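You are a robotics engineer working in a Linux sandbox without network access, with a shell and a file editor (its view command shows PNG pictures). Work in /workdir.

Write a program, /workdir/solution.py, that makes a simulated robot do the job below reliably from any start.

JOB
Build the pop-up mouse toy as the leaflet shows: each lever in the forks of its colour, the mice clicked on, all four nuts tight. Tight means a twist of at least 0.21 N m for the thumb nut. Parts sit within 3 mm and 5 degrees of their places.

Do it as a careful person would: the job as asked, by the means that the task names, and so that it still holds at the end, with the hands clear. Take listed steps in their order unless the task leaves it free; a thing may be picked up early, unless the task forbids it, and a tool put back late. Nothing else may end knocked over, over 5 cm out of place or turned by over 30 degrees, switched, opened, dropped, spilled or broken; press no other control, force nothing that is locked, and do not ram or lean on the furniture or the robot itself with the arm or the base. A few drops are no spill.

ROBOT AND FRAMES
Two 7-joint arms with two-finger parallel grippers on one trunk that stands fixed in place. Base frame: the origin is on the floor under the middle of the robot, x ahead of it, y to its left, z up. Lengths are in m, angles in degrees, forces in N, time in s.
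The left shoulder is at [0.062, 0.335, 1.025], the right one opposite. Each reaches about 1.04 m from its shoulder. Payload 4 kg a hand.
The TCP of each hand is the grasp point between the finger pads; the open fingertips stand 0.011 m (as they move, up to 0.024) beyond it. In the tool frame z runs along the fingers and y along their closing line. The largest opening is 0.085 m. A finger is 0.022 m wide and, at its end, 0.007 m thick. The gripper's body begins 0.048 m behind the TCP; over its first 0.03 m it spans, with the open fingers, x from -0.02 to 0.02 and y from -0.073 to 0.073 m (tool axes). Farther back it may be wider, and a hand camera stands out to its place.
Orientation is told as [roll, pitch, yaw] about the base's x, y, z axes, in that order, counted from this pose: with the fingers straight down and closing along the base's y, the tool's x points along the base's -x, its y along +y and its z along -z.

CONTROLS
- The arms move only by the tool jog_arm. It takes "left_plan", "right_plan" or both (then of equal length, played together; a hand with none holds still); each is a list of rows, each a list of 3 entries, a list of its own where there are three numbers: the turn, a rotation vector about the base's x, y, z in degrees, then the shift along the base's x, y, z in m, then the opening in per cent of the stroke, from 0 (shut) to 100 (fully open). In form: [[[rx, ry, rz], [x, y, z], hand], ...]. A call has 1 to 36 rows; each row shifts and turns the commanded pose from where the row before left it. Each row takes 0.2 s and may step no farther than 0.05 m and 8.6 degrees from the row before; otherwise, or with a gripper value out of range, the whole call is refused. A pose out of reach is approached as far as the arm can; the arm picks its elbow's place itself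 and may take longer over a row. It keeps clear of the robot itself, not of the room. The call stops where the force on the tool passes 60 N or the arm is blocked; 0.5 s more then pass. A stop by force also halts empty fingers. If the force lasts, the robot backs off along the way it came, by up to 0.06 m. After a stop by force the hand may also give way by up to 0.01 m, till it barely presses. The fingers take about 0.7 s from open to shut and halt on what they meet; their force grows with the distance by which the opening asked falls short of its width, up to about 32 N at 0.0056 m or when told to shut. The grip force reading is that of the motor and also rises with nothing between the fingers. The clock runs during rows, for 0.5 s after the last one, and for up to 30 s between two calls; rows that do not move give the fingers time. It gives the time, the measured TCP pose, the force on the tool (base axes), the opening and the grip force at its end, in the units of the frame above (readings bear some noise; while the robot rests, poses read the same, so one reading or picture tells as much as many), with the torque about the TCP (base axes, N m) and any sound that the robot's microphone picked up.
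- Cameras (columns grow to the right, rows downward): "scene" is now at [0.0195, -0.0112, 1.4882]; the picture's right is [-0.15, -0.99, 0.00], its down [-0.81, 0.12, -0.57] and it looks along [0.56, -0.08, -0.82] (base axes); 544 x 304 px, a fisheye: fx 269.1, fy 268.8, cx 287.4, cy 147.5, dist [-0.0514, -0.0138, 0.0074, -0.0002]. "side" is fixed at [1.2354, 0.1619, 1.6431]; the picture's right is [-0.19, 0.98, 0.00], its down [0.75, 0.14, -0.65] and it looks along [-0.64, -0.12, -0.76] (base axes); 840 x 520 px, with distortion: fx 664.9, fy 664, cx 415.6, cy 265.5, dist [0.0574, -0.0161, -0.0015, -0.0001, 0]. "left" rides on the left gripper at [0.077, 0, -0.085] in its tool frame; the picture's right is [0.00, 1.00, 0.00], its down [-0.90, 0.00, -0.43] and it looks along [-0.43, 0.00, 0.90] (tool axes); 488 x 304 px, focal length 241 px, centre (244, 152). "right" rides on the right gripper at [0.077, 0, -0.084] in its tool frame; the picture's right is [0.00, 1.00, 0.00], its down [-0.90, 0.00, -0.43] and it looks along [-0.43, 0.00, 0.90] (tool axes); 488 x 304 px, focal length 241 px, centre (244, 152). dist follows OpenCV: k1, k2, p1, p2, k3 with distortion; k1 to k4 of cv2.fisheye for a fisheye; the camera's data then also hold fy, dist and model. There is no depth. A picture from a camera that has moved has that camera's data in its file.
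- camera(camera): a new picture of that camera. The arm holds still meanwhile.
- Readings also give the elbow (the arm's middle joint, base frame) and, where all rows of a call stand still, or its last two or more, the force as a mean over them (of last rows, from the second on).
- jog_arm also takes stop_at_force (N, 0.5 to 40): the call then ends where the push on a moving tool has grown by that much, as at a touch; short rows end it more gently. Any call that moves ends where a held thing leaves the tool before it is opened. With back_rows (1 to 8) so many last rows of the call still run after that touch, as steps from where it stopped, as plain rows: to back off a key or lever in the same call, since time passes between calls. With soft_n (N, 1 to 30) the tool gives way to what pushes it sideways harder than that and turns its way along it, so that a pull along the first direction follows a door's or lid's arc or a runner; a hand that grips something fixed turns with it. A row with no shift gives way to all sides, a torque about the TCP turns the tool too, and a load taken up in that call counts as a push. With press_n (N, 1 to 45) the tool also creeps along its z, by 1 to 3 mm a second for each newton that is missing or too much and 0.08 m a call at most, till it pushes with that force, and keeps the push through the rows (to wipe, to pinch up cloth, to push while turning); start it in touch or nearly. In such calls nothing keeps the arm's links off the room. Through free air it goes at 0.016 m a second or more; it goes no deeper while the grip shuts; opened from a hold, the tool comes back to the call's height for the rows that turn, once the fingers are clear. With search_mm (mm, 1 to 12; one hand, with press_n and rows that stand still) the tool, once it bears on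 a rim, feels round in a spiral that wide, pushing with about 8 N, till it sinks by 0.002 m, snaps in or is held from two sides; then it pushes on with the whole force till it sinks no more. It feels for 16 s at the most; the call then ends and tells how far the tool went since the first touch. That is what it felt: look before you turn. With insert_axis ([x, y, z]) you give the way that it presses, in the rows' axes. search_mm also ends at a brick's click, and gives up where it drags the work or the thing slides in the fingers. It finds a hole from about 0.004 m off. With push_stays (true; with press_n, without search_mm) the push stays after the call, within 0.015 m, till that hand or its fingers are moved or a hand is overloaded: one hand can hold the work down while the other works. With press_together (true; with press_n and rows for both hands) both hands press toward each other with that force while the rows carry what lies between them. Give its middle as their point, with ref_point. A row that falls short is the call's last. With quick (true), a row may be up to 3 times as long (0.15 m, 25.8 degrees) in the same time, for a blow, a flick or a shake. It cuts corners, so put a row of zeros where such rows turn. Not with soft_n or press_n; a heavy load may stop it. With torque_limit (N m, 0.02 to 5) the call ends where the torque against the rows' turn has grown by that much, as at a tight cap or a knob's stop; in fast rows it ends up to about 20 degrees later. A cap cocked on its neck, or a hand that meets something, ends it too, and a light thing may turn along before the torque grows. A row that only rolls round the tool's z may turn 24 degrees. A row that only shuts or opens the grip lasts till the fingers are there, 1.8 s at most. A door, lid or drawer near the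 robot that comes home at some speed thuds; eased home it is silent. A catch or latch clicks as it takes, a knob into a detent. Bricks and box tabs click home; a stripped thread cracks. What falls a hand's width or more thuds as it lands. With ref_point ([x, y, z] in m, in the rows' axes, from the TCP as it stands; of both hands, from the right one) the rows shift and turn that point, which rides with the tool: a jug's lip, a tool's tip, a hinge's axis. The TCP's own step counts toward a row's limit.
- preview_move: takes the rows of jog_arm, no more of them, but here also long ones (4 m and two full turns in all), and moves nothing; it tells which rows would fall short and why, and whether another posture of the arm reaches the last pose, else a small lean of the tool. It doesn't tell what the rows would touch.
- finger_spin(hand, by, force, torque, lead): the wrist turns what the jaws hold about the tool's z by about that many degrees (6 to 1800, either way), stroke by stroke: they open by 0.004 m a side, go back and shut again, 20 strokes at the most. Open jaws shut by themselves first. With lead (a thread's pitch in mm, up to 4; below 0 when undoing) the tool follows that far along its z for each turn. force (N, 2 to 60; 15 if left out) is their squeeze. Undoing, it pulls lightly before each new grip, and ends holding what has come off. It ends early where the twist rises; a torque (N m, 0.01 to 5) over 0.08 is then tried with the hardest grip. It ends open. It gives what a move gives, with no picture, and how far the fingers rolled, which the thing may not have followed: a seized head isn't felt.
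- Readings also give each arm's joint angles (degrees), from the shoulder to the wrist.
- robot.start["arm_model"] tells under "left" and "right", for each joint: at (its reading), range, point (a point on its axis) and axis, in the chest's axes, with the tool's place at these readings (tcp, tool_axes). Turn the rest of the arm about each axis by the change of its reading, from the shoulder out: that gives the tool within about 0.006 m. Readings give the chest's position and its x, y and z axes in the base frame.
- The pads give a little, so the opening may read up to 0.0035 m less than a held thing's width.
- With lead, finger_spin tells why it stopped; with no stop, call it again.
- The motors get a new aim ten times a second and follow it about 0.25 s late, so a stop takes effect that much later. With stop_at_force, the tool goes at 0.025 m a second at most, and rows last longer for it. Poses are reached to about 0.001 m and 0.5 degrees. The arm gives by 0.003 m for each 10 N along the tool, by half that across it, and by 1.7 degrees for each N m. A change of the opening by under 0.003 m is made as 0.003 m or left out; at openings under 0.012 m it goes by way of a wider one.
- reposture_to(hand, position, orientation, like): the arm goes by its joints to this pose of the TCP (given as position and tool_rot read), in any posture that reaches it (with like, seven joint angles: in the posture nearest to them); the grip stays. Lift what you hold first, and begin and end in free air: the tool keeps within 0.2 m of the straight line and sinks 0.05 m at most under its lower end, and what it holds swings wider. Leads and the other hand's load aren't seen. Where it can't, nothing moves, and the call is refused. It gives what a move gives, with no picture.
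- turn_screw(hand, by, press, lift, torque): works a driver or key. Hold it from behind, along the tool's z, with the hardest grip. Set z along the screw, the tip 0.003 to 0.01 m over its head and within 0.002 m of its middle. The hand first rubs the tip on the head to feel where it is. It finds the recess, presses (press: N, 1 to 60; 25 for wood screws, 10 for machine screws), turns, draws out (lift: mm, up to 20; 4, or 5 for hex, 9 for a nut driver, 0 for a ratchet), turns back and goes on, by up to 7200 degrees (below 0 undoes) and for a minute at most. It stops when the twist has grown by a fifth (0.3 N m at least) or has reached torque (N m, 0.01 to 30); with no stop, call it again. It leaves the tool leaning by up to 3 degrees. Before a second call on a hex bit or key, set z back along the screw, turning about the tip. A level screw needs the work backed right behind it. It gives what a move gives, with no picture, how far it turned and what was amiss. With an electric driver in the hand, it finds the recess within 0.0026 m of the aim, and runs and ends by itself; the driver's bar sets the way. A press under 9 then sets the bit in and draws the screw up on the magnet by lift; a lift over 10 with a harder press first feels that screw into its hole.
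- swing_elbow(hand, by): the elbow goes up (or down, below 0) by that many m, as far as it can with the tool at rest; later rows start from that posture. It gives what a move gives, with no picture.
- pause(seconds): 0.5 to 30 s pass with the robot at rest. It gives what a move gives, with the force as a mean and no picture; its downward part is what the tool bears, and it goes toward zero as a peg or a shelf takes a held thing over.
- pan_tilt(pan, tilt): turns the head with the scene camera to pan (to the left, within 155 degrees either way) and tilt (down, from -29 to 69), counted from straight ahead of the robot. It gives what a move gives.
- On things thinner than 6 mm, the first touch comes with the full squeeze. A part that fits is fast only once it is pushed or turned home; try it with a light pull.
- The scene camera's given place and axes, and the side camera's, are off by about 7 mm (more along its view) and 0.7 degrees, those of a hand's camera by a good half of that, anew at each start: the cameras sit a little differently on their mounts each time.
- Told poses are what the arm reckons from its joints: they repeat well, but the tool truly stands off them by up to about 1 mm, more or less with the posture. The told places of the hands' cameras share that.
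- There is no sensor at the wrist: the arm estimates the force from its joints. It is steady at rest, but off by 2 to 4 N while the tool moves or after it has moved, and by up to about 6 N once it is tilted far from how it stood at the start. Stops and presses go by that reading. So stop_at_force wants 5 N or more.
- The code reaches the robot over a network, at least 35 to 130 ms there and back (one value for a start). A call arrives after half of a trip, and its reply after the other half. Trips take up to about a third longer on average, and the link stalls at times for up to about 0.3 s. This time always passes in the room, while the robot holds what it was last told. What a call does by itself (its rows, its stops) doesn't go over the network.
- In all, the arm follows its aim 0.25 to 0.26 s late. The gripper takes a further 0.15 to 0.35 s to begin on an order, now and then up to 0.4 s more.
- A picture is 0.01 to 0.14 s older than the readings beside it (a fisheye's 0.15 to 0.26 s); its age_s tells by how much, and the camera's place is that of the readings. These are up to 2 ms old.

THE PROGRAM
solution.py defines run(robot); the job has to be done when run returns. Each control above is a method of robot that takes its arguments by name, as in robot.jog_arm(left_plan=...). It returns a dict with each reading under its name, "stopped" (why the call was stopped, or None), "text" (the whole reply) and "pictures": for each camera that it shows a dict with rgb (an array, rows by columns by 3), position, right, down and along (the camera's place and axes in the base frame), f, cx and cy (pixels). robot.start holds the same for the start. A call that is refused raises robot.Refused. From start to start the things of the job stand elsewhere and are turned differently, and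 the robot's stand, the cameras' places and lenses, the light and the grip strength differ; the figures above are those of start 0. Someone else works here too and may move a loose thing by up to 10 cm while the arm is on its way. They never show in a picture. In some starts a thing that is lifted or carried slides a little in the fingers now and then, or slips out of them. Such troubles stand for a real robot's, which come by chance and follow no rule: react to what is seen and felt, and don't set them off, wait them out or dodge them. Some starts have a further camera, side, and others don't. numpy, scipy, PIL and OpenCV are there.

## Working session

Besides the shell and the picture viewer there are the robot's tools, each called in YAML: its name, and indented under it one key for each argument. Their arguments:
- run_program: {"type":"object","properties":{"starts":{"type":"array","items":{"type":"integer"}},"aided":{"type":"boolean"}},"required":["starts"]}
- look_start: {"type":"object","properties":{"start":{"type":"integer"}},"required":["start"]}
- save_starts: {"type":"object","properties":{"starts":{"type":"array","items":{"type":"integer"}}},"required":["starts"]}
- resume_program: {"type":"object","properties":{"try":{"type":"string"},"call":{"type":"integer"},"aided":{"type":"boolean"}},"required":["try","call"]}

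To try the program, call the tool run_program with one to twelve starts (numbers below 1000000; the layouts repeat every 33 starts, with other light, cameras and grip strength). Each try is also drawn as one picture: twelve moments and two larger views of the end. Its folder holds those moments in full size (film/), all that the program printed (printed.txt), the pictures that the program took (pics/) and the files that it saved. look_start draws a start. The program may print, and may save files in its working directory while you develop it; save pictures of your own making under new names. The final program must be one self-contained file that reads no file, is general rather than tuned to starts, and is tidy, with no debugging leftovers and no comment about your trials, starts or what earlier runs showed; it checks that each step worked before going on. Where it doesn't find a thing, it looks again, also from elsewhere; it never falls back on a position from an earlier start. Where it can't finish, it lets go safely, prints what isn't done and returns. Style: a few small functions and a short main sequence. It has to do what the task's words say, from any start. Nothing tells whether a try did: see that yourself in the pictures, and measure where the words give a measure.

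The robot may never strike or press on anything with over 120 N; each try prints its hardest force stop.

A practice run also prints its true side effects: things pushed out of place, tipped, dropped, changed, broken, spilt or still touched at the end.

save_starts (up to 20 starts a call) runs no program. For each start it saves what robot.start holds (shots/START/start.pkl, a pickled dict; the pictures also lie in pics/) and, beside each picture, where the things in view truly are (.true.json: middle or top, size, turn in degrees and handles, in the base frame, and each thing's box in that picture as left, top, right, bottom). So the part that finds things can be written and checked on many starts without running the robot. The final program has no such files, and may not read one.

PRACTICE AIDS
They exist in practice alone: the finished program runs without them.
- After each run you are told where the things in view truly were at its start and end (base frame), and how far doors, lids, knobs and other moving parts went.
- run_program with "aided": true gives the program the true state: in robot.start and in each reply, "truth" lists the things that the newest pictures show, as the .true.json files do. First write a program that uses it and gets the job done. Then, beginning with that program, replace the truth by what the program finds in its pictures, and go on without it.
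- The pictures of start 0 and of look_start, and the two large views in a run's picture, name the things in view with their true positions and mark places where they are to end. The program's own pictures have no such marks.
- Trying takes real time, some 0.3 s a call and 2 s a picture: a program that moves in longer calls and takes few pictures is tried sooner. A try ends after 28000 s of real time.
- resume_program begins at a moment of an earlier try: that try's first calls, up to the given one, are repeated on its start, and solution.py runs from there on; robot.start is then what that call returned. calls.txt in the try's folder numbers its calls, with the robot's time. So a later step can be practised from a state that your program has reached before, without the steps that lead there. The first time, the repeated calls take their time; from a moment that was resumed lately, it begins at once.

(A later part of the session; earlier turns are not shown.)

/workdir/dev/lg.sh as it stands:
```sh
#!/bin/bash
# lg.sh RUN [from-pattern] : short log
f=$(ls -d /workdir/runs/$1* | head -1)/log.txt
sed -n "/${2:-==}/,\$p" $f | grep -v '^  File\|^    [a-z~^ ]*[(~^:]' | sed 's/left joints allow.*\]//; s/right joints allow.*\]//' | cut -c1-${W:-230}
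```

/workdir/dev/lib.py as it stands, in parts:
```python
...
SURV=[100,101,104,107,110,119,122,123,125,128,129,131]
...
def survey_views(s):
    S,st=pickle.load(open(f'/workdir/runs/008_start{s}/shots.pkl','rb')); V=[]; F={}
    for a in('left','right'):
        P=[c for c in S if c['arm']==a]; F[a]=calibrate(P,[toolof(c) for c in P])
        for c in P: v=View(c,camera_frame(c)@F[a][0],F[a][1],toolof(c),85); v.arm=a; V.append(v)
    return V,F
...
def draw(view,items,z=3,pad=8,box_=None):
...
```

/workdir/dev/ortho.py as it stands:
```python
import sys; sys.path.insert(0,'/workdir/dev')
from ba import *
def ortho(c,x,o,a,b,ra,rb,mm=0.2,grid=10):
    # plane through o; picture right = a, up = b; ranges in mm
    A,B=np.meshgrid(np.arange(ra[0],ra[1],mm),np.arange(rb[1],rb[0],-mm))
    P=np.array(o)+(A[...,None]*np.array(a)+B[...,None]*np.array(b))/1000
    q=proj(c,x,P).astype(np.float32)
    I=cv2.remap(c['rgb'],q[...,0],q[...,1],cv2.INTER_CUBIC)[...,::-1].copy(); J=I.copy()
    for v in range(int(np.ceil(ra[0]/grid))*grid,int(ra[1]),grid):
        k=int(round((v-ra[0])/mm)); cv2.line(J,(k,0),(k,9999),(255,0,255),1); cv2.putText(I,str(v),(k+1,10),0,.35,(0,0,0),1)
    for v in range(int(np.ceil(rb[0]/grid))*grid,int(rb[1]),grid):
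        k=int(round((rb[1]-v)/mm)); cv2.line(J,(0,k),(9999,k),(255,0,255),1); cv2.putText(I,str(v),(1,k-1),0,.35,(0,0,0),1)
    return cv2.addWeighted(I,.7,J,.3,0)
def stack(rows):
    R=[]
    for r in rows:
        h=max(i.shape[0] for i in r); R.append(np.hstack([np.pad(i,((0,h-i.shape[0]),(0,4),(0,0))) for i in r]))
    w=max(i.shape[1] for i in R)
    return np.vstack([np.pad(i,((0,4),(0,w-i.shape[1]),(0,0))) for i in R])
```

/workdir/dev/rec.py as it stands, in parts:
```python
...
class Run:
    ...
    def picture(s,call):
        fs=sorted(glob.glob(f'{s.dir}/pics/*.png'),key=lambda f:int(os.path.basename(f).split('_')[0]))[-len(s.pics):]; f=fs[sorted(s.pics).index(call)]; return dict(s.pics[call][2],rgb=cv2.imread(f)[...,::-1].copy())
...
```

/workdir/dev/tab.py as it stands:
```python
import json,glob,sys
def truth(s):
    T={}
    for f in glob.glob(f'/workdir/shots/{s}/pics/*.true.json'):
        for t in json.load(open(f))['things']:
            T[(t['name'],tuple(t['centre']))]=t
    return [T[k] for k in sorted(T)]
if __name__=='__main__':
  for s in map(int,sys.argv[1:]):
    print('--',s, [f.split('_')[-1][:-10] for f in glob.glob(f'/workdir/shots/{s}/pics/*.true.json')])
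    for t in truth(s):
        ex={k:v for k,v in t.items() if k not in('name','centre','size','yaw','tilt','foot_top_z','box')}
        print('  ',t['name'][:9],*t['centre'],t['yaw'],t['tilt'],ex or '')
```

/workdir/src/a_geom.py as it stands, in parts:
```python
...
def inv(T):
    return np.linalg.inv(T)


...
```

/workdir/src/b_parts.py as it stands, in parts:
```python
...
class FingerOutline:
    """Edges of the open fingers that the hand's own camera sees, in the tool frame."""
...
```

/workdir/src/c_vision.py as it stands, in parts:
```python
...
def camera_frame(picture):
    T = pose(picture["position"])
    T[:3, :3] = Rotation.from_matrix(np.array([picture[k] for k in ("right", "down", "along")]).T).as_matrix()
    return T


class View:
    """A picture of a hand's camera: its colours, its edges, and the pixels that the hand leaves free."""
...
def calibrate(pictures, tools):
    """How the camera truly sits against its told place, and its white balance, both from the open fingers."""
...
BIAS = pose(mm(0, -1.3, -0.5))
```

```bash
cd /workdir && W=260 dev/lg.sh 011_start100 | head -150
```

```text
== survey
  #7 t21 jog_ar l 8  p[420.1 500.5 970.0] r[-0.3 24.8 179.9] F[0.4 -1.2 -0.1] M[0.23 0.02 -0.03] g85.2 q[-49 6 -14 122 -23 34 53]  
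  #9 t24 jog_ar l 8  p[420.6 300.1 970.2] r[-0.1 25.2 180.0] F[1.4 -0.6 0.1] M[0.12 0.29 0.21] g85.2 q[-28 -2 -34 130 4 27 -9]  
  #11 t27 jog_ar l 8  p[420.0 100.1 969.7] r[0.2 25.2 -179.8] F[0.2 -1.0 0.5] M[0.24 0.09 0.26] g85.2 q[15 13 -36 116 40 43 -76]  
  #13 t29 jog_ar l 7  p[580.0 100.4 969.8] r[0.2 25.1 -179.9] F[1.5 -1.2 0.4] M[0.25 0.45 0.11] g85.2 q[9 29 -33 94 42 47 -61]  
  #15 t31 jog_ar l 8  p[579.9 300.4 969.7] r[0.3 25.1 -179.9] F[0.4 -0.8 0.0] M[0.11 0.13 0.15] g85.2 q[-25 23 -39 105 32 35 -31]  
  #17 t34 jog_ar l 8  p[580.3 500.5 970.0] r[-0.1 24.8 179.8] F[0.9 -0.6 0.4] M[0.42 0.17 -0.12] g85.2 q[-56 30 -48 98 25 38 0]  
  #19 t36 jog_ar l 7  p[739.8 499.8 969.8] r[-0.1 24.8 179.8] F[1.0 -0.5 0.0] M[0.00 0.15 0.11] g85.2 q[-36 47 -41 65 30 53 -2]  
  #21 t38 jog_ar l 8  p[740.2 299.9 970.3] r[-0.1 24.9 179.9] F[1.2 -0.2 0.1] M[0.09 0.36 0.07] g85.2 q[-15 42 -35 72 34 50 -25]  
  #23 t40 jog_ar l 8  p[739.8 99.5 970.8] r[-0.2 24.9 179.9] F[-0.1 -1.0 0.1] M[0.24 -0.09 -0.03] g85.2 q[10 47 -29 60 38 59 -42]  
  #25 t45 jog_ar l 18  p[400.3 560.2 999.8] r[0.1 0.0 -154.8] F[1.1 0.3 -1.6] M[0.12 0.20 0.18] g85.2 q[-59 20 -34 95 12 69 -2]  
  #26 t49 jog_ar r 8  p[420.2 -499.7 970.6] r[0.2 25.3 179.7] F[-2.4 -0.6 1.6] M[0.05 -0.04 0.27] g85.2 q[-9 5 30 124 -31 36 61]  
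  #28 t51 jog_ar r 8  p[420.7 -300.1 970.2] r[0.2 25.2 179.7] F[-1.4 -1.7 -0.5] M[0.29 -0.28 0.27] g85.2 q[-4 -2 -11 130 7 27 -13]  
  #30 t54 jog_ar r 8  p[419.7 -100.0 969.5] r[-0.2 25.1 180.0] F[-1.3 -0.7 0.0] M[0.10 -0.04 0.16] g85.2 q[22 12 -27 116 37 41 -73]  
  #32 t56 jog_ar r 7  p[580.2 -100.2 969.8] r[-0.2 25.1 180.0] F[0.7 1.4 0.3] M[-0.06 0.14 0.04] g85.2 q[15 27 -23 94 35 44 -56]  
  #34 t59 jog_ar r 8  p[579.9 -300.2 970.1] r[-0.1 25.1 -180.0] F[-0.7 3.0 0.4] M[-0.14 0.15 0.00] g85.2 q[-17 20 -28 105 23 33 -24]  
  #36 t61 jog_ar r 8  p[580.3 -500.3 970.2] r[-0.1 25.0 -180.0] F[-2.0 0.5 -0.6] M[0.02 0.04 -0.02] g85.2 q[-50 27 -38 99 14 36 10]  
  #38 t63 jog_ar r 7  p[739.6 -499.9 969.7] r[0.0 25.0 -180.0] F[0.5 -0.1 -1.4] M[0.04 0.15 0.17] g85.2 q[-31 44 -29 66 18 50 5]  
  #40 t66 jog_ar r 8  p[740.4 -299.8 969.6] r[0.0 25.0 -179.9] F[0.9 1.3 0.9] M[-0.07 0.36 -0.02] g85.2 q[-10 40 -24 72 24 47 -19]  
  #42 t68 jog_ar r 8  p[739.6 -99.3 970.0] r[0.2 25.0 -179.9] F[0.1 0.3 -0.2] M[0.10 0.01 0.14] g85.2 q[14 45 -18 60 29 56 -37]  
  #44 t72 jog_ar r 18  p[399.9 -560.2 1000.3] r[0.1 -0.2 155.1] F[0.0 -2.2 -0.8] M[0.58 0.18 -0.05] g85.2 q[-46 18 -15 95 5 68 4]  
    settle nut 0.40 0.2s
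survey 79s leaflet 0.57 [939.3 136.2 749.8 -0.1 0.4 -9.4]; lever tray 0.77 [709.7 365.1 748.1 -0.0 -0.0 0.1]; spacer tray 0.59 [715.4 -242.2 760.1 0.2 -0.6 0.3]; base 0.00 [758.5 75.1 749.5 0.2 0.1 -9.2]; board 0.76 [791.6 -240.8 789.3 -0.6 -0.1 0.4]; red leve
== make_room (state at call 44, t72)
- take
plan 0.6s nut left w27 pick [620.9 -23.0 794.5 179.6 4.1 24.1] lean 4 put [620.0 284.0 782.4 180.0 0.0 -7.5] lean 0 final True
  #45 t107 jog_ar l 19  p[620.5 -23.6 844.1] r[0.2 -3.9 -155.9] F[0.5 0.2 0.2] M[-0.01 0.10 -0.10] g85.2 q[22 64 -28 42 22 80 -64]  
    settle nut 0.71 0.4s
see_part nut [618.9 -24.9 763.7 2.3 -5.2 2.6] d[-0.7 -1.2 -11.1][4.5 -8.7 1.1] err[3.9 2.1 6.7] yaw90.6 tilt 5.7/0
plan 0.7s nut left w27 pick [617.2 -25.7 783.4 -179.9 -5.7 25.2] lean 6 put [620.0 284.0 782.4 180.0 0.0 -7.5] lean 0 final True
- grip
  #47 t110 jog_ar l 5  p[617.3 -25.6 844.5] r[-0.1 5.7 -154.7] F[2.0 -0.2 -0.1] M[0.14 0.18 0.03] g41.2 q[26 59 -24 53 27 70 -73]  
  #48 t111 jog_ar l 3  p[617.0 -25.8 808.3] r[-0.2 5.7 -154.8] F[0.9 0.6 -0.3] M[0.16 0.26 0.12] g41.2 q[26 61 -23 55 27 66 -74]  
  #49 t113 jog_ar l 8 {'stop_at_force': 7} p[617.2 -25.8 783.1] r[-0.2 5.7 -154.7] F[-0.4 0.1 0.5] M[0.13 0.03 0.13] g41.2 q[26 63 -24 56 29 64 -75]  
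  #50 t115 jog_ar l 3  p[617.1 -25.9 783.0] r[-0.2 5.7 -154.8] F[-0.5 0.0 0.6] M[0.15 0.01 0.13] g28.8 q[26 63 -24 56 29 64 -75]  
- set_down
  #51 t118 jog_ar l 14  p[619.6 284.2 812.3] r[0.2 0.0 172.7] F[1.1 -0.9 -1.0] M[0.19 0.15 0.17] g28.8 q[-14 53 -35 78 32 59 -20]  
  #52 t122 jog_ar l 12 {'stop_at_force': 6} p[620.1 283.9 788.4] r[0.2 0.0 172.7] F[1.1 0.2 -0.5] M[0.03 0.12 0.14] g28.8 q[-13 55 -34 79 33 56 -21] STOP stopped in row 12 (left hand): the force on the tool changed by as much as was asked; the commanded pose n
  #53 t123 jog_ar l 2  p[619.9 284.1 789.6] r[0.2 0.0 172.7] F[1.4 0.4 -0.9] M[0.08 0.13 0.09] g28.8 q[-13 55 -34 79 33 56 -21]  
- let_go
  #54 t124 jog_ar l 3  p[619.9 284.1 789.6] r[0.2 0.0 172.2] F[1.3 0.5 -0.7] M[0.10 0.19 0.07] g41.6 q[-13 55 -34 79 33 56 -20]  
  #55 t126 jog_ar l 4  p[620.3 284.2 824.7] r[0.2 0.0 172.2] F[0.7 0.7 -1.4] M[0.09 0.11 0.02] g41.6 q[-14 52 -35 78 31 60 -19]  
- take
plan 1.2s spacer right w20 pick [536.2 -40.1 778.3 180.0 43.4 115.6] lean 43 put [585.6 364.9 808.4 180.0 -40.0 60.0] lean 40 final True
  #56 t130 jog_ar l 14  p[399.8 559.8 1000.2] r[-0.1 -0.2 -154.8] F[0.5 0.0 0.4] M[0.12 0.17 -0.12] g41.6 q[-60 20 -35 95 12 69 -3]  
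  #57 t136 jog_ar r 22  p[536.6 -40.2 828.4] r[0.1 -43.5 -64.4] F[2.0 1.4 0.9] M[0.15 0.24 0.09] g85.2 q[37 64 -32 66 62 93 37]  
    settle spacer 0.48 0.1s
!! see_part: Mishap the spacer is not where it was
!! take: Mishap the spacer is not where it was
!! make_room: Mishap the spacer is not where it was
- clear_hands
  #59 t137 jog_ar r 3  p[536.5 -39.9 828.6] r[0.2 -43.4 -64.5] F[1.9 1.4 1.2] M[0.18 0.25 0.11] g85.2 q[37 64 -32 66 62 93 36]  
  #60 t139 jog_ar r 1  p[536.1 -39.6 872.6] r[0.0 -43.5 -64.3] F[2.5 0.6 -1.0] M[0.10 0.43 0.05] g85.2 q[37 61 -33 65 62 96 40]  
  #61 t144 repost r   p[400.2 -559.5 999.5] r[0.2 0.0 155.0] F[-0.2 0.3 -3.1] M[0.13 0.32 -0.04] g85.2 q[-5 18 39 97 -12 69 22]  
  #62 t145 jog_ar l 3  p[400.2 560.3 1000.1] r[-0.1 -0.2 -154.9] F[-0.1 -0.2 0.6] M[0.08 0.14 -0.13] g41.6 q[-60 20 -35 95 12 69 -3]  
  #63 t146 jog_ar l 1  p[400.2 560.3 1000.1] r[-0.1 -0.2 -154.9] F[-0.1 0.0 0.6] M[0.06 0.13 -0.13] g41.6 q[-60 20 -35 95 12 69 -3]  
  #64 t148 repost l   p[400.0 559.8 999.4] r[0.0 -0.2 -154.9] F[0.2 1.1 -0.3] M[0.00 0.03 -0.15] g41.6 q[-39 17 -7 95 2 68 7]  
== survey
  #65 t151 jog_ar l 8  p[419.6 500.5 970.8] r[-0.1 25.4 179.9] F[0.6 -0.9 -0.7] M[0.19 0.18 0.04] g85.2 q[-52 6 -16 123 -24 33 54]  
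  #67 t154 jog_ar l 8  p[420.7 300.4 970.6] r[-0.2 25.3 179.9] F[1.1 -0.2 -0.4] M[0.14 0.27 0.02] g85.2 q[-30 -2 -36 130 4 27 -9]  
  #69 t157 jog_ar l 8  p[419.8 99.8 969.7] r[0.3 24.8 -179.8] F[0.6 -0.7 -0.5] M[0.23 0.13 0.02] g85.2 q[10 14 -42 116 42 44 -78]  
  #71 t159 jog_ar l 7  p[580.1 99.7 969.8] r[0.0 25.0 180.0] F[-0.1 -0.5 0.7] M[0.17 0.11 0.08] g85.2 q[5 30 -38 94 46 49 -63]  
  #73 t161 jog_ar l 8  p[580.3 300.1 970.3] r[0.1 25.0 180.0] F[0.1 -0.8 0.0] M[0.33 -0.06 -0.01] g85.2 q[-29 24 -45 105 36 37 -35]  
  #75 t164 jog_ar l 8  p[579.1 499.7 970.6] r[0.2 25.0 -180.0] F[-0.1 -0.4 0.4] M[0.08 -0.05 0.04] g85.2 q[-59 32 -54 98 30 39 -4]  
  #77 t166 jog_ar l 7  p[740.1 500.3 970.2] r[0.1 25.0 180.0] F[-0.5 -0.5 -1.4] M[0.18 -0.19 0.11] g85.2 q[-38 48 -46 65 35 54 -5]  
  #79 t168 jog_ar l 8  p[739.8 299.7 969.9] r[0.1 25.0 180.0] F[1.3 1.4 0.6] M[0.02 0.32 -0.09] g85.2 q[-17 43 -40 72 39 51 -28]  
  #81 t171 jog_ar l 8  p[739.9 100.0 969.9] r[0.0 25.0 180.0] F[1.7 -0.6 -0.5] M[0.07 0.33 0.05] g85.2 q[8 48 -35 60 43 60 -44]  
  #83 t175 jog_ar l 18  p[400.1 560.0 1000.1] r[0.0 -0.1 -155.2] F[0.5 -0.3 -0.2] M[0.13 0.03 0.17] g85.2 q[-64 22 -41 95 15 70 -5]  
  #84 t178 jog_ar r 8  p[420.4 -500.4 970.3] r[-0.2 24.7 179.8] F[-1.5 -1.0 -1.9] M[0.24 -0.10 0.46] g85.2 q[-10 5 29 123 -31 37 61]  
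  #86 t181 jog_ar r 8  p[419.6 -300.2 970.3] r[0.0 25.2 -179.8] F[-0.2 0.9 -1.2] M[-0.13 0.08 0.28] g85.2 q[-5 -2 -11 130 5 27 -10]  
  #88 t184 jog_ar r 8  p[419.8 -100.1 969.9] r[0.0 25.2 -179.8] F[0.2 1.3 -2.5] M[-0.06 -0.09 0.32] g85.2 q[28 11 -19 117 35 40 -71]  
  #90 t186 jog_ar r 7  p[580.1 -100.2 969.9] r[0.2 24.9 179.8] F[-1.5 0.3 -0.1] M[-0.05 -0.09 0.36] g85.2 q[19 26 -17 94 31 44 -53]  
  #92 t188 jog_ar r 8  p[579.9 -300.0 970.2] r[-0.1 24.9 -179.9] F[1.0 2.9 -0.8] M[-0.28 0.31 0.20] g85.2 q[-14 20 -24 105 19 33 -21]  
  #94 t191 jog_ar r 8  p[580.0 -500.1 969.9] r[-0.1 24.9 -179.9] F[-0.8 1.4 0.3] M[-0.12 0.18 0.41] g85.2 q[-47 26 -33 99 9 36 14]  
  #96 t193 jog_ar r 7  p[740.1 -500.3 970.2] r[-0.1 24.8 -179.9] F[-2.0 -1.2 -0.1] M[0.22 -0.31 0.43] g85.2 q[-29 44 -25 65 14 50 8]  
  #98 t196 jog_ar r 8  p[739.7 -299.8 970.0] r[0.0 25.0 180.0] F[-0.3 0.0 -0.5] M[0.06 -0.02 0.20] g85.2 q[-7 39 -19 72 20 46 -16]  
  #100 t198 jog_ar r 8  p[740.0 -99.8 970.0] r[0.1 25.0 180.0] F[-1.1 -0.3 0.3] M[0.08 0.01 0.33] g85.2 q[17 45 -12 60 23 55 -34]  
  #102 t202 jog_ar r 18  p[399.6 -560.7 1000.4] r[-0.1 0.1 154.9] F[0.2 1.8 2.1] M[-0.22 -0.07 0.06] g85.2 q[-41 17 -8 96 2 68 7]  
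    settle nut 0.41 0.2s
survey 103s leaflet 0.55 [939.5 138.2 750.1 -0.3 -0.1 -9.5]; lever tray 0.78 [709.5 365.0 748.4 0.1 0.0 0.1]; spacer tray 0.61 [715.1 -241.9 762.2 -0.4 -0.6 0.4]; base 0.00 [758.4 75.1 749.7 0.2 0.2 -9.2]; board 0.79 [791.5 -240.9 789.2 -0.7 0.2 0.4]; red leve
== make_room (state at call 102, t202)
- take
plan 0.5s spacer right w20 pick [555.7 -81.2 778.7 180.0 36.9 -64.6] lean 37 put [592.3 418.7 805.9 180.0 -50.0 60.0] lean 50 final True
  #103 t236 jog_ar r 16  p[556.2 -81.0 828.9] r[0.0 -36.8 115.4] F[-2.7 1.5 -0.6] M[0.04 -0.46 -0.33] g85.2 q[-0 55 -16 76 -25 64 -61]  
    settle spacer 0.41 0.1s
!! see_part: Mishap the spacer is not where it was
!! take: Mishap the spacer is not where it was
!! make_room: Mishap the spacer is not where it was
- clear_hands
  #105 t238 jog_ar r 3  p[556.2 -81.0 829.0] r[-0.1 -36.7 115.5] F[-2.6 1.5 -0.6] M[0.05 -0.46 -0.32] g85.2 q[-0 55 -16 76 -25 63 -61]  
  #106 t239 jog_ar r 1  p[556.4 -80.6 874.1] r[-0.2 -36.7 115.5] F[-2.8 1.0 -2.0] M[0.20 -0.27 -0.39] g85.2 q[-0 51 -16 74 -25 68 -64]  
  #107 t244 repost r   p[400.3 -560.1 1000.1] r[-0.1 -0.3 155.0] F[0.6 2.2 -2.3] M[-0.21 0.27 -0.05] g85.2 q[-6 19 38 96 -12 70 22]  
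  #108 t245 jog_ar l 3  p[400.4 560.0 999.9] r[0.0 -0.1 -155.3] F[1.4 0.3 -0.3] M[0.19 0.32 0.09] g85.2 q[-65 22 -42 94 15 70 -6]  
  #109 t246 jog_ar l 1  p[400.4 560.0 999.9] r[0.0 -0.1 -155.3] F[1.4 0.3 -0.3] M[0.19 0.32 0.09] g85.2 q[-65 22 -42 94 15 70 -6]  
  #110 t248 repost l   p[400.6 560.1 1000.0] r[-0.2 0.0 -155.2] F[0.5 1.2 -1.0] M[-0.11 0.24 0.11] g85.2 q[-39 17 -6 96 2 68 7]  
== survey
  #111 t251 jog_ar l 8  p[419.3 500.2 970.1] r[0.3 25.0 -180.0] F[0.7 1.1 1.6] M[0.07 0.37 -0.16] g85.2 q[-51 6 -15 122 -24 34 54]  
  #113 t253 jog_ar l 8  p[420.2 299.9 969.7] r[0.1 24.9 -179.8] F[0.4 -0.9 -0.1] M[0.15 0.19 0.15] g85.2 q[-30 -1 -35 130 4 27 -9]  
  #115 t256 jog_ar l 8  p[419.8 99.7 970.3] r[0.1 25.0 -179.8] F[0.8 -0.8 -0.6] M[0.27 0.27 0.01] g85.2 q[10 14 -41 116 42 44 -78]  
  #117 t258 jog_ar l 7  p[580.0 100.6 969.9] r[0.1 24.9 -179.8] F[1.1 -0.8 0.4] M[0.08 0.21 0.04] g85.2 q[6 30 -38 93 45 49 -63]  
  #119 t261 jog_ar l 8  p[579.8 299.7 969.7] r[0.1 24.9 -179.8] F[0.8 -0.3 0.2] M[0.15 0.10 0.01] g85.2 q[-28 24 -44 105 36 37 -35]  
  #121 t263 jog_ar l 8  p[579.7 500.1 970.4] r[0.2 24.9 -179.8] F[1.3 -2.3 1.2] M[0.37 0.29 0.10] g85.2 q[-59 32 -53 98 30 39 -4]  
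  #123 t265 jog_ar l 7  p[740.5 500.0 969.8] r[-0.1 25.0 179.9] F[1.7 0.3 0.0] M[-0.11 0.26 0.00] g85.2 q[-38 48 -46 65 35 54 -5]  
  #125 t268 jog_ar l 8  p[739.9 299.7 970.0] r[-0.1 25.0 179.9] F[1.1 -0.7 1.1] M[0.11 0.38 0.09] g85.2 q[-17 43 -39 72 38 51 -28]  
  #127 t270 jog_ar l 8  p[740.1 99.6 970.0] r[-0.2 25.0 179.9] F[1.1 -0.2 0.1] M[0.25 0.29 0.06] g85.2 q[8 48 -35 60 43 60 -44]  
  #129 t274 jog_ar l 18  p[399.3 559.4 1000.4] r[0.1 0.2 -154.9] F[1.3 -0.6 -0.4] M[0.47 0.35 0.05] g85.2 q[-64 21 -42 95 15 69 -6]  
  #130 t277 jog_ar r 8  p[420.1 -499.9 970.1] r[0.2 25.2 179.9] F[0.1 0.3 -0.9] M[0.17 -0.10 0.11] g85.2 q[-10 5 29 124 -31 36 61]  
  #132 t280 jog_ar r 8  p[420.0 -299.9 970.0] r[-0.1 25.2 -179.9] F[0.2 0.6 -1.0] M[0.08 0.03 0.24] g85.2 q[-9 -2 -16 130 5 27 -10]  
  #134 t283 jog_ar r 8  p[419.5 -99.7 969.3] r[0.0 25.1 -179.9] F[0.5 1.0 -0.9] M[-0.06 0.03 0.24] g85.2 q[24 12 -25 116 37 41 -73]  
  #136 t285 jog_ar r 7  p[580.6 -100.6 969.7] r[0.0 25.1 -179.9] F[-0.6 -1.0 -1.3] M[0.29 0.18 0.39] g85.2 q[16 27 -22 94 34 44 -55]  
  #138 t287 jog_ar r 8  p[580.0 -299.9 970.1] r[0.0 25.2 -179.9] F[1.5 0.4 -1.8] M[0.04 0.30 0.49] g85.2 q[-17 20 -28 105 24 33 -24]  
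  #140 t290 jog_ar r 8  p[580.0 -499.9 970.2] r[0.0 25.1 -179.9] F[-0.6 2.3 0.4] M[-0.17 0.21 0.14] g85.2 q[-50 27 -38 99 14 36 9]  
  #142 t292 jog_ar r 7  p[739.7 -499.7 970.3] r[0.0 25.1 -179.9] F[0.6 2.1 -1.1] M[-0.03 0.23 0.35] g85.2 q[-32 44 -30 66 19 50 5]  
  #144 t294 jog_ar r 8  p[739.5 -299.2 969.9] r[0.0 25.1 179.7] F[0.4 1.5 -2.1] M[-0.13 -0.10 0.27] g85.2 q[-9 40 -23 72 24 47 -19]  
  #146 t297 jog_ar r 8  p[740.2 -100.4 969.9] r[0.0 25.1 179.7] F[1.5 1.0 -0.6] M[0.00 0.24 0.42] g85.2 q[15 45 -18 60 28 55 -37]  
  #148 t301 jog_ar r 18  p[400.0 -560.1 999.8] r[0.1 -0.3 155.1] F[-1.2 1.3 -0.5] M[-0.09 -0.09 0.07] g85.2 q[-47 18 -17 95 6 68 4]  
survey 96s leaflet 0.52 [935.9 166.1 749.8 0.2 -0.2 -10.0]; lever tray 0.78 [709.7 365.2 748.0 -0.1 0.1 0.1]; spacer tray 0.63 [715.1 -241.9 764.4 -1.5 -0.6 0.5]; base 0.00 [758.6 75.1 749.7 0.2 0.1 -9.2]; board 0.80 [791.6 -241.0 788.6 -0.9 0.5 0.3]; red leve
== make_room (state at call 148, t301)
- take
plan 0.7s spacer right w20 pick [536.6 -40.8 779.5 180.0 -41.0 -64.1] lean 41 put [576.0 -67.1 803.4 180.0 40.0 90.0] lean 40 final True
  #149 t335 jog_ar r 17  p[536.7 -40.7 829.5] r[0.0 40.8 115.8] F[0.5 1.3 -0.8] M[-0.22 0.17 0.30] g85.2 q[61 59 22 69 21 71 -120]  
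    settle spacer 0.77 0.1s
see_part spacer [552.6 -62.9 765.6 33.8 86.4 146.9] d[5.9 -1.3 2.0][-0.7 -1.0 -2.9] err[6.6 2.1 6.6] yaw33.9 tilt 87.0/90
plan 0.9s spacer right w20 pick [543.4 -41.4 781.1 180.0 -42.0 -66.9] lean 42 put [576.0 -67.1 803.4 180.0 40.0 90.0] lean 40 final True
- grip
  #151 t338 jog_ar r 4  p[543.3 -41.1 829.3] r[0.0 42.1 113.0] F[1.7 1.1 1.4] M[0.12 0.45 0.06] g34.4 q[60 61 22 64 20 75 -121]  
  #152 t339 jog_ar r 2  p[543.2 -41.8 806.0] r[0.1 42.2 113.1] F[2.7 1.7 0.4] M[0.07 0.40 0.02] g34.4 q[60 63 22 65 19 73 -122]  
  #153 t342 jog_ar r 8 {'stop_at_force': 7} p[543.3 -42.0 781.1] r[0.1 42.1 113.0] F[3.1 1.2 0.2] M[0.09 0.40 -0.03] g34.4 q[60 66 22 65 19 71 -123]  
  #154 t344 jog_ar r 3  p[543.3 -41.8 781.3] r[0.0 42.1 113.0] F[3.2 1.4 0.7] M[0.08 0.38 -0.02] g18.8 q[60 66 22 65 19 71 -123]  
- set_down
  #155 t350 jog_ar r 27  p[576.3 -67.5 834.5] r[0.0 -40.1 -89.9] F[2.9 0.5 1.0] M[0.12 0.36 -0.03] g18.8 q[39 70 -11 39 38 102 43]  
  #156 t353 jog_ar r 12 {'stop_at_force': 6} p[575.9 -67.2 806.0] r[0.0 -40.2 -90.0] F[3.0 0.6 2.8] M[-0.17 0.40 -0.11] g18.8 q[39 72 -11 39 38 99 41]  
- let_go
  #157 t354 jog_ar r 3  p[575.7 -67.2 804.3] r[0.0 -40.2 -90.0] F[3.8 1.0 -0.3] M[-0.17 0.33 -0.12] g33.6 q[39 72 -11 39 38 99 41]  
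  #158 t356 jog_ar r 4  p[576.0 -66.9 839.7] r[0.1 -40.2 -90.0] F[1.3 2.6 -1.0] M[-0.36 0.06 0.20] g33.6 q[39 70 -10 38 38 102 43]  
- take
plan 0.7s mouse right w22 pick [576.7 196.9 775.8 180.0 40.0 -178.5] lean 40 put [605.6 332.9 780.5 180.0 -40.0 60.0] lean 40 final True
  #159 t360 jog_ar r 16  p[577.0 197.1 826.0] r[-0.1 -40.1 1.3] F[-1.5 1.5 0.2] M[0.06 0.12 0.34] g85.2 q[50 60 -18 67 69 52 80]  
    settle mouse 0.62 0.6s
see_part mouse [572.0 188.3 768.0 137.8 51.8 127.5] d[-27.6 -9.2 7.9][-24.8 -134.2 -86.8] err[-2.9 -8.4 0.8] yaw-68.5 tilt 117.2/90
plan 1.6s mouse left w22 pick [591.8 187.1 780.9 180.0 30.0 -3.4] lean 30 put [619.7 -70.7 773.9 -180.0 -50.0 -120.0] lean 50 final True
  #161 t370 jog_ar r 31  p[399.7 -559.7 1000.2] r[0.1 -0.1 155.0] F[0.1 0.5 -1.1] M[0.07 0.02 0.03] g85.2 q[-28 16 8 96 -2 68 12]  
  #162 t373 jog_ar l 14  p[591.4 187.4 830.8] r[0.3 -30.0 176.4] F[0.5 0.3 -1.7] M[0.07 0.26 0.17] g85.2 q[4 74 -38 32 26 109 -21]  
    settle mouse 0.69 0.9s
see_part mouse [598.4 196.2 763.7 110.2 -41.1 -106.5] d[26.3 7.9 -4.3][16.1 112.8 92.9] err[-1.8 0.8 -0.9] yaw57.5 tilt 105.1/90
plan 1.1s mouse right w22 pick [575.8 197.3 776.4 180.0 40.0 177.1] lean 40 put [605.6 332.9 780.5 180.0 -40.0 60.0] lean 40 final True
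  #164 t379 jog_ar l 14  p[399.4 560.6 1000.3] r[0.0 0.0 -155.0] F[1.9 0.3 -1.1] M[0.18 0.25 -0.02] g85.2 q[-65 22 -42 95 15 70 -6]  
  #165 t386 jog_ar r 30  p[576.5 197.8 826.5] r[-0.2 -39.8 -2.9] F[-1.8 2.6 -0.9] M[-0.34 -0.07 0.34] g85.2 q[51 62 -20 63 68 57 79]  
    settle mouse 0.70 1.1s
see_part mouse [585.3 189.7 761.9 -91.1 0.1 91.3] d[-13.1 -6.5 -1.7][-135.6 8.5 -17.4] err[-15.4 -6.6 0.7] yaw-104.7 tilt 91.1/90
```

```bash
cd /workdir && W=260 dev/lg.sh 011_start100 | sed -n '150,400p' | grep -v 'jog_ar\|repost' | cut -c1-240; cd dev; export OMP_NUM_THREADS=1 OPENBLAS_NUM_THREADS=1; python rec.py /tmp/a.png 011_start100 58 104 150 160 163 166
```

```text
see_part mouse [585.3 189.7 761.9 -91.1 0.1 91.3] d[-13.1 -6.5 -1.7][-135.6 8.5 -17.4] err[-15.4 -6.6 0.7] yaw-104.7 tilt 91.1/90
plan 1.2s mouse right w22 pick [562.3 189.2 777.1 -180.0 40.0 -178.7] lean 40 put [605.6 332.9 780.5 180.0 -40.0 60.0] lean 40 final True
- grip
!! grip: Mishap the fingers missed the mouse
!! take: Mishap the fingers missed the mouse
!! make_room: Mishap the fingers missed the mouse
- clear_hands
== survey
survey 77s leaflet 0.54 [936.5 117.6 749.9 -0.2 -0.1 -9.5]; lever tray 0.79 [709.7 365.2 748.1 -0.0 0.0 0.1]; spacer tray 0.63 [714.7 -242.0 764.5 -1.7 -0.5 0.4]; base 0.00 [758.7 75.0 750.1 0.1 0.1 -9.2]; board 0.79 [791.7 -241.1 789.4 -0.
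== make_room (state at call 214, t461)
- take
plan 0.7s mouse right w22 pick [582.2 189.4 775.7 -180.0 40.0 -171.4] lean 40 put [605.6 332.9 780.5 180.0 -40.0 60.0] lean 40 final True
    settle mouse 0.56 0.8s
see_part mouse [575.7 180.1 769.7 118.2 17.1 102.9] d[-28.9 -12.7 7.3][-5.5 -98.1 -125.5] err[-4.2 -9.1 3.6] yaw-142.1 tilt 116.8/103
plan 1.7s mouse left w22 pick [595.6 181.5 782.7 180.0 30.0 4.0] lean 30 put [596.0 356.7 778.9 180.0 -50.0 90.0] lean 50 final True
    settle mouse 0.75 0.8s
see_part mouse [605.5 191.8 763.8 -98.9 -4.9 98.6] d[29.8 11.8 -5.9][-17.7 142.0 -17.0] err[0.1 -0.0 1.7] yaw-146.4 tilt 98.9/103
plan 1.1s mouse right w22 pick [582.9 188.7 777.6 180.0 40.0 -172.1] lean 40 put [605.6 332.9 780.5 180.0 -40.0 60.0] lean 40 final True
    settle mouse 0.58 0.4s
see_part mouse [578.2 180.1 769.3 -127.0 40.2 -105.1] d[-27.3 -11.7 5.5][35.3 -64.7 150.0] err[-1.9 -7.6 3.1] yaw9.9 tilt 117.4/103
plan 1.0s mouse left w22 pick [597.7 183.9 782.2 180.0 30.0 10.9] lean 30 put [596.0 356.7 778.9 180.0 -50.0 90.0] lean 50 final True
    settle mouse 0.72 0.7s
see_part mouse [605.7 192.2 764.0 -99.4 -4.6 98.1] d[27.5 12.1 -5.3][-34.4 64.6 -150.6] err[0.3 0.5 1.8] yaw-146.9 tilt 99.4/103
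plan 0.8s mouse right w22 pick [583.0 189.3 777.7 -180.0 40.0 -172.6] lean 40 put [605.6 332.9 780.5 180.0 -40.0 60.0] lean 40 final True
!! take: Mishap no steady view of the mouse
!! make_room: Mishap no steady view of the mouse
- clear_hands
== survey
    settle spacer 0.58 0.1s
survey 95s leaflet 0.54 [934.3 105.1 749.8 -0.1 -0.3 -9.4]; lever tray 0.77 [709.7 365.2 748.3 0.0 -0.0 0.1]; spacer tray 0.64 [714.6 -241.5 766.0 -0.9 0.0 0.2]; base 0.00 [758.5 75.0 749.8 0.1 0.1 -9.2]; board 0.79 [790.8 -241.2 788.6 0.4 
== make_room (state at call 269, t603)
- take
plan 0.6s mouse right w22 pick [581.9 189.5 775.9 -180.0 40.0 -172.4] lean 40 put [629.6 328.9 780.5 180.0 -40.0 60.0] lean 40 final True
    settle mouse 0.60 1.1s
see_part mouse [577.0 180.3 764.9 113.8 77.7 120.1] d[-27.4 -12.3 2.2][22.9 -151.0 -60.2] err[-1.5 -8.1 3.7] yaw-124.9 tilt 94.9/103
plan 2.7s mouse left w22 pick [597.8 182.7 781.5 180.0 30.0 6.8] lean 30 put [596.0 356.7 778.9 180.0 -50.0 90.0] lean 50 final True
    settle mouse 0.73 0.8s
see_part mouse [603.7 192.0 762.0 -99.2 3.2 96.4] d[26.6 11.8 -2.9][-11.0 126.9 -111.4] err[-1.7 0.4 -0.2] yaw-148.6 tilt 99.2/103
plan 1.4s mouse right w22 pick [581.0 189.3 775.7 180.0 40.0 -173.0] lean 40 put [629.6 328.9 780.5 180.0 -40.0 60.0] lean 40 final True
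    settle mouse 0.59 0.6s
see_part mouse [579.4 181.2 768.1 139.3 51.7 133.9] d[-24.2 -10.9 6.2][22.5 -119.9 80.0] err[-0.5 -8.5 1.7] yaw-111.1 tilt 118.0/103
plan 1.8s mouse left w22 pick [599.3 181.7 780.9 180.0 30.0 1.5] lean 30 put [596.0 356.7 778.9 180.0 -50.0 90.0] lean 50 final True
    settle mouse 0.67 1.2s
see_part mouse [605.3 191.9 763.6 -98.4 -6.0 98.3] d[25.8 10.8 -4.5][-22.2 125.9 -69.0] err[-0.1 0.2 1.6] yaw-146.7 tilt 98.3/103
plan 1.9s mouse right w22 pick [582.6 189.0 777.5 -180.0 40.0 -172.6] lean 40 put [629.6 328.9 780.5 180.0 -40.0 60.0] lean 40 final True
!! take: Mishap no steady view of the mouse
!! make_room: Mishap no steady view of the mouse
- clear_hands
== survey
survey 105s leaflet 0.54 [933.6 102.1 750.4 0.2 -0.5 -9.3]; lever tray 0.78 [709.7 365.2 748.3 0.0 -0.0 0.0]; spacer tray 0.65 [715.5 -241.7 766.5 -0.7 0.1 0.1]; base 0.00 [758.5 75.0 749.8 0.2 0.1 -9.2]; board 0.80 [791.6 -240.9 789.4 0.7 
== make_room (state at call 324, t749)
- take
plan 1.3s mouse right w22 pick [582.0 189.7 776.1 -180.0 40.0 -172.2] lean 40 put [629.6 328.9 780.5 180.0 -40.0 60.0] lean 40 final True
    settle mouse 0.59 1.1s
see_part mouse [580.2 180.7 767.6 138.9 53.7 135.6] d[-24.3 -12.0 4.6][3.1 -127.8 -75.1] err[0.4 -8.7 1.5] yaw-109.4 tilt 116.5/103
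plan 2.0s mouse left w22 pick [600.1 181.7 780.6 180.0 30.0 2.9] lean 30 put [644.3 250.7 778.9 180.0 -50.0 60.0] lean 50 final True
    settle mouse 0.72 1.0s
see_part mouse [605.3 192.0 763.8 -98.7 -4.8 98.9] d[25.1 11.3 -3.8][-24.0 125.2 -73.1] err[-0.1 0.1 1.7] yaw-146.1 tilt 98.6/103
plan 1.2s mouse right w22 pick [582.7 188.8 777.6 180.0 40.0 -171.8] lean 40 put [629.6 328.9 780.5 180.0 -40.0 60.0] lean 40 final True
    settle mouse 0.58 0.7s
see_part mouse [581.2 180.2 767.2 -146.9 56.3 -129.8] d[-24.1 -11.8 3.4][37.8 -89.1 129.1] err[1.0 -7.2 0.9] yaw-14.8 tilt 117.7/103
plan 1.1s mouse left w22 pick [600.6 184.4 780.1 180.0 30.0 12.1] lean 30 put [644.3 250.7 778.9 180.0 -50.0 60.0] lean 50 final True
    settle mouse 0.74 0.6s
see_part mouse [604.2 191.8 762.5 105.5 -51.0 -94.8] d[23.1 11.6 -4.7][-20.1 139.3 21.2] err[-1.1 0.1 0.2] yaw20.2 tilt 99.7/103
plan 0.9s mouse right w22 pick [581.6 188.9 776.2 -180.0 40.0 -172.7] lean 40 put [629.6 328.9 780.5 180.0 -40.0 60.0] lean 40 final True
!! take: Mishap no steady view of the mouse
!! make_room: Mishap no steady view of the mouse
- clear_hands
END t840 calls 341 pics 127 cpu 604
```

View /tmp/a.png

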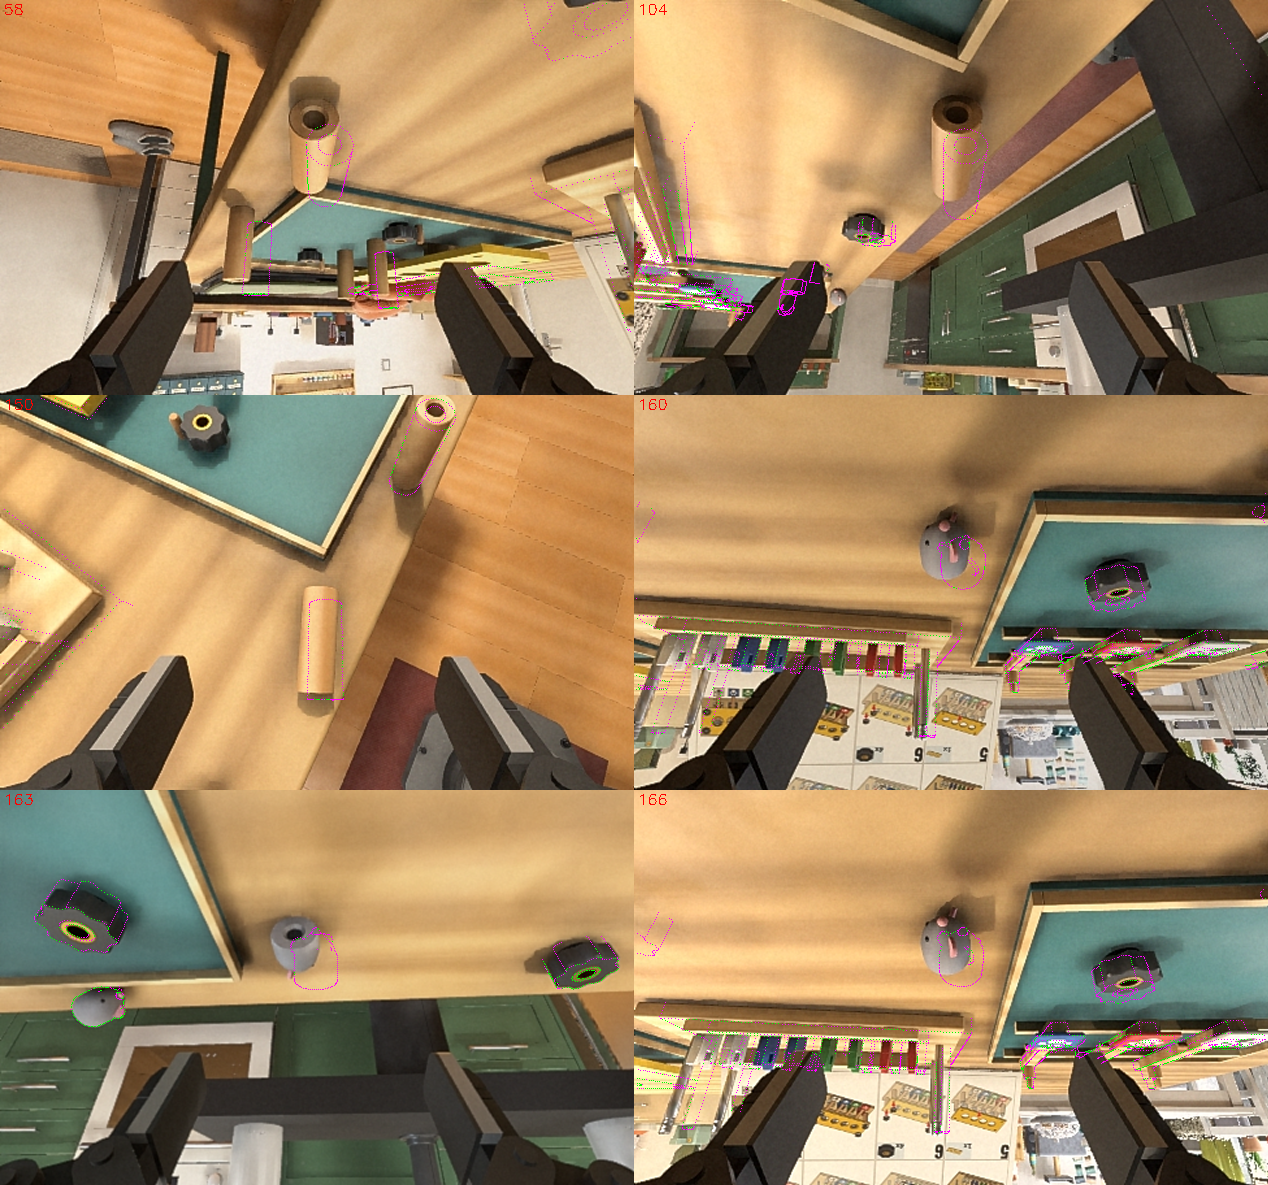

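```bash
cd /workdir/dev; export OMP_NUM_THREADS=1 OPENBLAS_NUM_THREADS=1; cat lib.py q7.py; cat > /tmp/t.py <<'E'
import sys; sys.path.insert(0,'/workdir/dev')
from rec import *
for name in ('011_start100','011_start101','011_start104'):
    r=Run(name)
    st=r.states[min(r.states)][0]
    for fix,gains,*_ in st['arms']: print(name, (fix[:3,3]*1000).round(1), Rotation.from_matrix(fix[:3,:3]).as_rotvec(degrees=True).round(2), gains.round(2))
E
python /tmp/t.py
```

```text
import sys,pickle,glob,time,json,os
sys.path.insert(0,'/workdir/dev')
for _f in sorted(glob.glob('/workdir/src/[a-z]_*.py')): exec(compile(open(_f).read(),_f,'exec'))
np.set_printoptions(suppress=True,linewidth=200,precision=2)
from tab import truth
from ortho import stack
SURV=[100,101,104,107,110,119,122,123,125,128,129,131]
def toolof(c): T=np.eye(4); T[:3,:3]=c['tR']; T[:3,3]=c['tp']; return T
def survey_views(s):
    S,st=pickle.load(open(f'/workdir/runs/008_start{s}/shots.pkl','rb')); V=[]; F={}
    for a in('left','right'):
        P=[c for c in S if c['arm']==a]; F[a]=calibrate(P,[toolof(c) for c in P])
        for c in P: v=View(c,camera_frame(c)@F[a][0],F[a][1],toolof(c),85); v.arm=a; V.append(v)
    return V,F
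def six(T): return np.r_[T[:3,3]*1000,Rotation.from_matrix(T[:3,:3]).as_euler('xyz',degrees=True)]
def draw(view,items,z=3,pad=8,box_=None):
    qs=[];cs=[]
    for shape,T in items:
        P,n=view.outline(shape,T); q=view.project(P); way,w=view.nearest_edges(q,n,1.5); qs.append(q); cs.append((abs(way)<.8)&(w>.3))
    q=np.vstack(qs); ok=np.concatenate(cs)
    if not len(q): return np.zeros((10,10,3),np.uint8)
    lo=np.maximum(q.min(0)-pad,0).astype(int); hi=(q.max(0)+pad).astype(int)
    if box_: lo,hi=np.array(box_[:2]),np.array(box_[2:])
    I=cv2.resize(view.rgb[lo[1]:hi[1],lo[0]:hi[0],::-1].astype(np.uint8),None,fx=z,fy=z,interpolation=cv2.INTER_CUBIC)
    for p,o in zip((q-lo+.5)*z,ok): cv2.circle(I,(int(p[0]),int(p[1])),1 if z>2 else 0,(0,255,0) if o else (255,0,255),-1)
    return I
def tname(kind): return {'base':'toy base','mouse':'mouse head','spacer':'wooden spacer','board':'cheese board','nut':'thumb nut'}.get(kind.name,kind.name.replace('lever','paddle lever') if kind in LEVERS else None)
def tmatch(kind,p,tr):
    c=[t for t in tr if t['name']==tname(kind)]
    if not c: return None,9
    t=min(c,key=lambda t:norm(np.array(t['centre'])[:2]-p[:2])); return t,norm(np.array(t['centre'])[:2]-p[:2])
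def tilt(T): return angle(T[:3,2],UP)
from lib import *
for s in map(int,sys.argv[1:]):
    t0=time.time(); V,F=survey_views(s); tr=truth(s%33); M=Map(V,(.34,-.7),(1.02,.7)); known=[]; o=[]
    for kind,n in [(LEAFLET,1),(RACK,1),(TRAY,1),(BASE,1),(BOARD,1),*[(k,1) for k in LEVERS],(NUT,4),(SPACER,4),(MOUSE,4)]:
        f=M.find(kind,n,known); known+=f
        if kind is LEAFLET and f: f[0].shape=LEAFLET_ROOM
        e=[]
        for th in f:
            t,d=tmatch(kind,th.middle,tr)
            e.append(f"{th.score:.2f}"+('' if not t or (d>.025 and kind is NUT) else (f"!{d*1000:.0f}mm" if d>.004 else '')+(f"!t{tilt(th.pose):.0f}/{t['tilt']}" if min(abs(tilt(th.pose)-t['tilt']),abs(180-tilt(th.pose)-t['tilt']) if kind is SPACER else 99)>5 else '')))
        o.append(kind.name[:3]+' '+' '.join(e)+(' MISSING' if len(f)<n else ''))
    cl=M.clutter(known)
    pickle.dump(([(t.kind.name,t.pose,t.score) for t in known],cl),open(f'/workdir/dev/world{s}.pkl','wb'))
    print(s,'|'.join(o),len(cl),f'{time.time()-t0:.0f}s',flush=True)
011_start100 [-0.6 -4.1 -0.3] [ 0.14  0.13 -0.13] [0.99 1.   1.  ]
011_start100 [-7.2 -5.4 -5.4] [-0.03  0.51 -0.8 ] [0.96 1.   1.05]
011_start101 [-1.1 -2.6  1.6] [-0.22  0.15  0.27] [0.97 1.01 1.03]
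011_start101 [ 0.9 -0.5 -3.4] [-0.4  -0.11  0.44] [0.99 1.   1.01]
011_start104 [-4.6 -0.2 -0.5] [ 0.01 -0.16 -0.13] [0.99 1.01 1.  ]
011_start104 [-2.1  2.3  5.8] [-0.1   0.02  0.18] [1. 1. 1.]
```

```bash
cd /workdir/dev; export OMP_NUM_THREADS=1 OPENBLAS_NUM_THREADS=1; cat > /tmp/t.py <<'E'
import sys; sys.path.insert(0,'/workdir/dev')
from rec import *
for s in SURV:
    V,F=survey_views(s)
    print(s, *[f"{(fix[:3,3]*1000).round(1)} {Rotation.from_matrix(fix[:3,:3]).as_rotvec(degrees=True).round(2)}" for fix,g in F.values()])
r=Run('011_start100')
calls=[e[1] for e in r.rec if e[0]=='pic'][9:18]
P=[r.picture(c) for c in calls]; tools=[e[3] for e in r.rec if e[0]=='view'][9:18]
fix,g=calibrate(P,tools); print(fix[:3,3]*1000)
dim = np.median([np.sqrt(np.minimum(p["rgb"].max(2), 130) / 130) * 255 for p in P], 0)
ims=[]
for F_ in (fix@inv(BIAS), survey_views(100)[1]['right'][0]@inv(BIAS)):
    v=View(dict(P[0],rgb=np.dstack([dim]*3)),camera_frame(P[0])@F_)
    ims.append(draw(v,[(FingerOutline(),tools[0])],3,box_=(0,170,488,304)))
cv2.imwrite('/tmp/a.png',np.vstack(ims))
E
python /tmp/t.py
```

```text
100 [-0.7 -4.2 -0.3] [ 0.07  0.18 -0.19] [-0.3 -1.1  8.6] [ 0.13 -0.01  0.39]
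101 [-1.2 -2.5  1.6] [-0.23  0.17  0.23] [ 0.7 -0.6 -3.5] [-0.52 -0.06  0.4 ]
104 [-4.6 -0.4 -0.4] [-0.11 -0.21 -0.12] [-2.   2.   5.7] [-0.17  0.07  0.19]
107 [-1.4 -3.9 -2.4] [-0.35 -0.39 -0.3 ] [2.7 2.4 2.1] [-0.03 -0.49 -0.31]
110 [-0.4 -3.3 -3.4] [-0.19  0.12 -0.16] [ 1.1  0.8 -4.5] [-0.18 -0.06  0.04]
119 [0.3 2.8 7.6] [-0.05  0.38  0.18] [3.9 1.8 3.5] [ 0.08 -0.44  0.01]
122 [-5.4  4.5  6.5] [ 0.    0.13 -0.48] [ 1.9 -3.9 -7.5] [-0.22  0.47 -0.36]
123 [ 0.1 -1.4  0.5] [ 0.07 -0.22  0.04] [-1.5  3.7  2.7] [-0.23 -0.   -0.29]
125 [-1.5 -0.1  6.6] [ 0.42 -0.27 -0.63] [1.4 0.9 3.1] [-0.2  -0.14  0.25]
128 [1.  2.  2.8] [0.11 0.07 0.01] [-0.1 -0.3 -7.2] [-0.52 -0.01  0.09]
129 [ 0.9  1.1 -1.3] [-0.4  -0.12  0.12] [ 3.9  2.6 -7.7] [-0.34  0.15  0.05]
131 [ 1.2  4.7 -1.3] [ 0.2  -0.02 -0.23] [ 1.6 -0.6  2.3] [-0.51 -0.11  0.32]
[-7.24 -5.45 -5.44]
```

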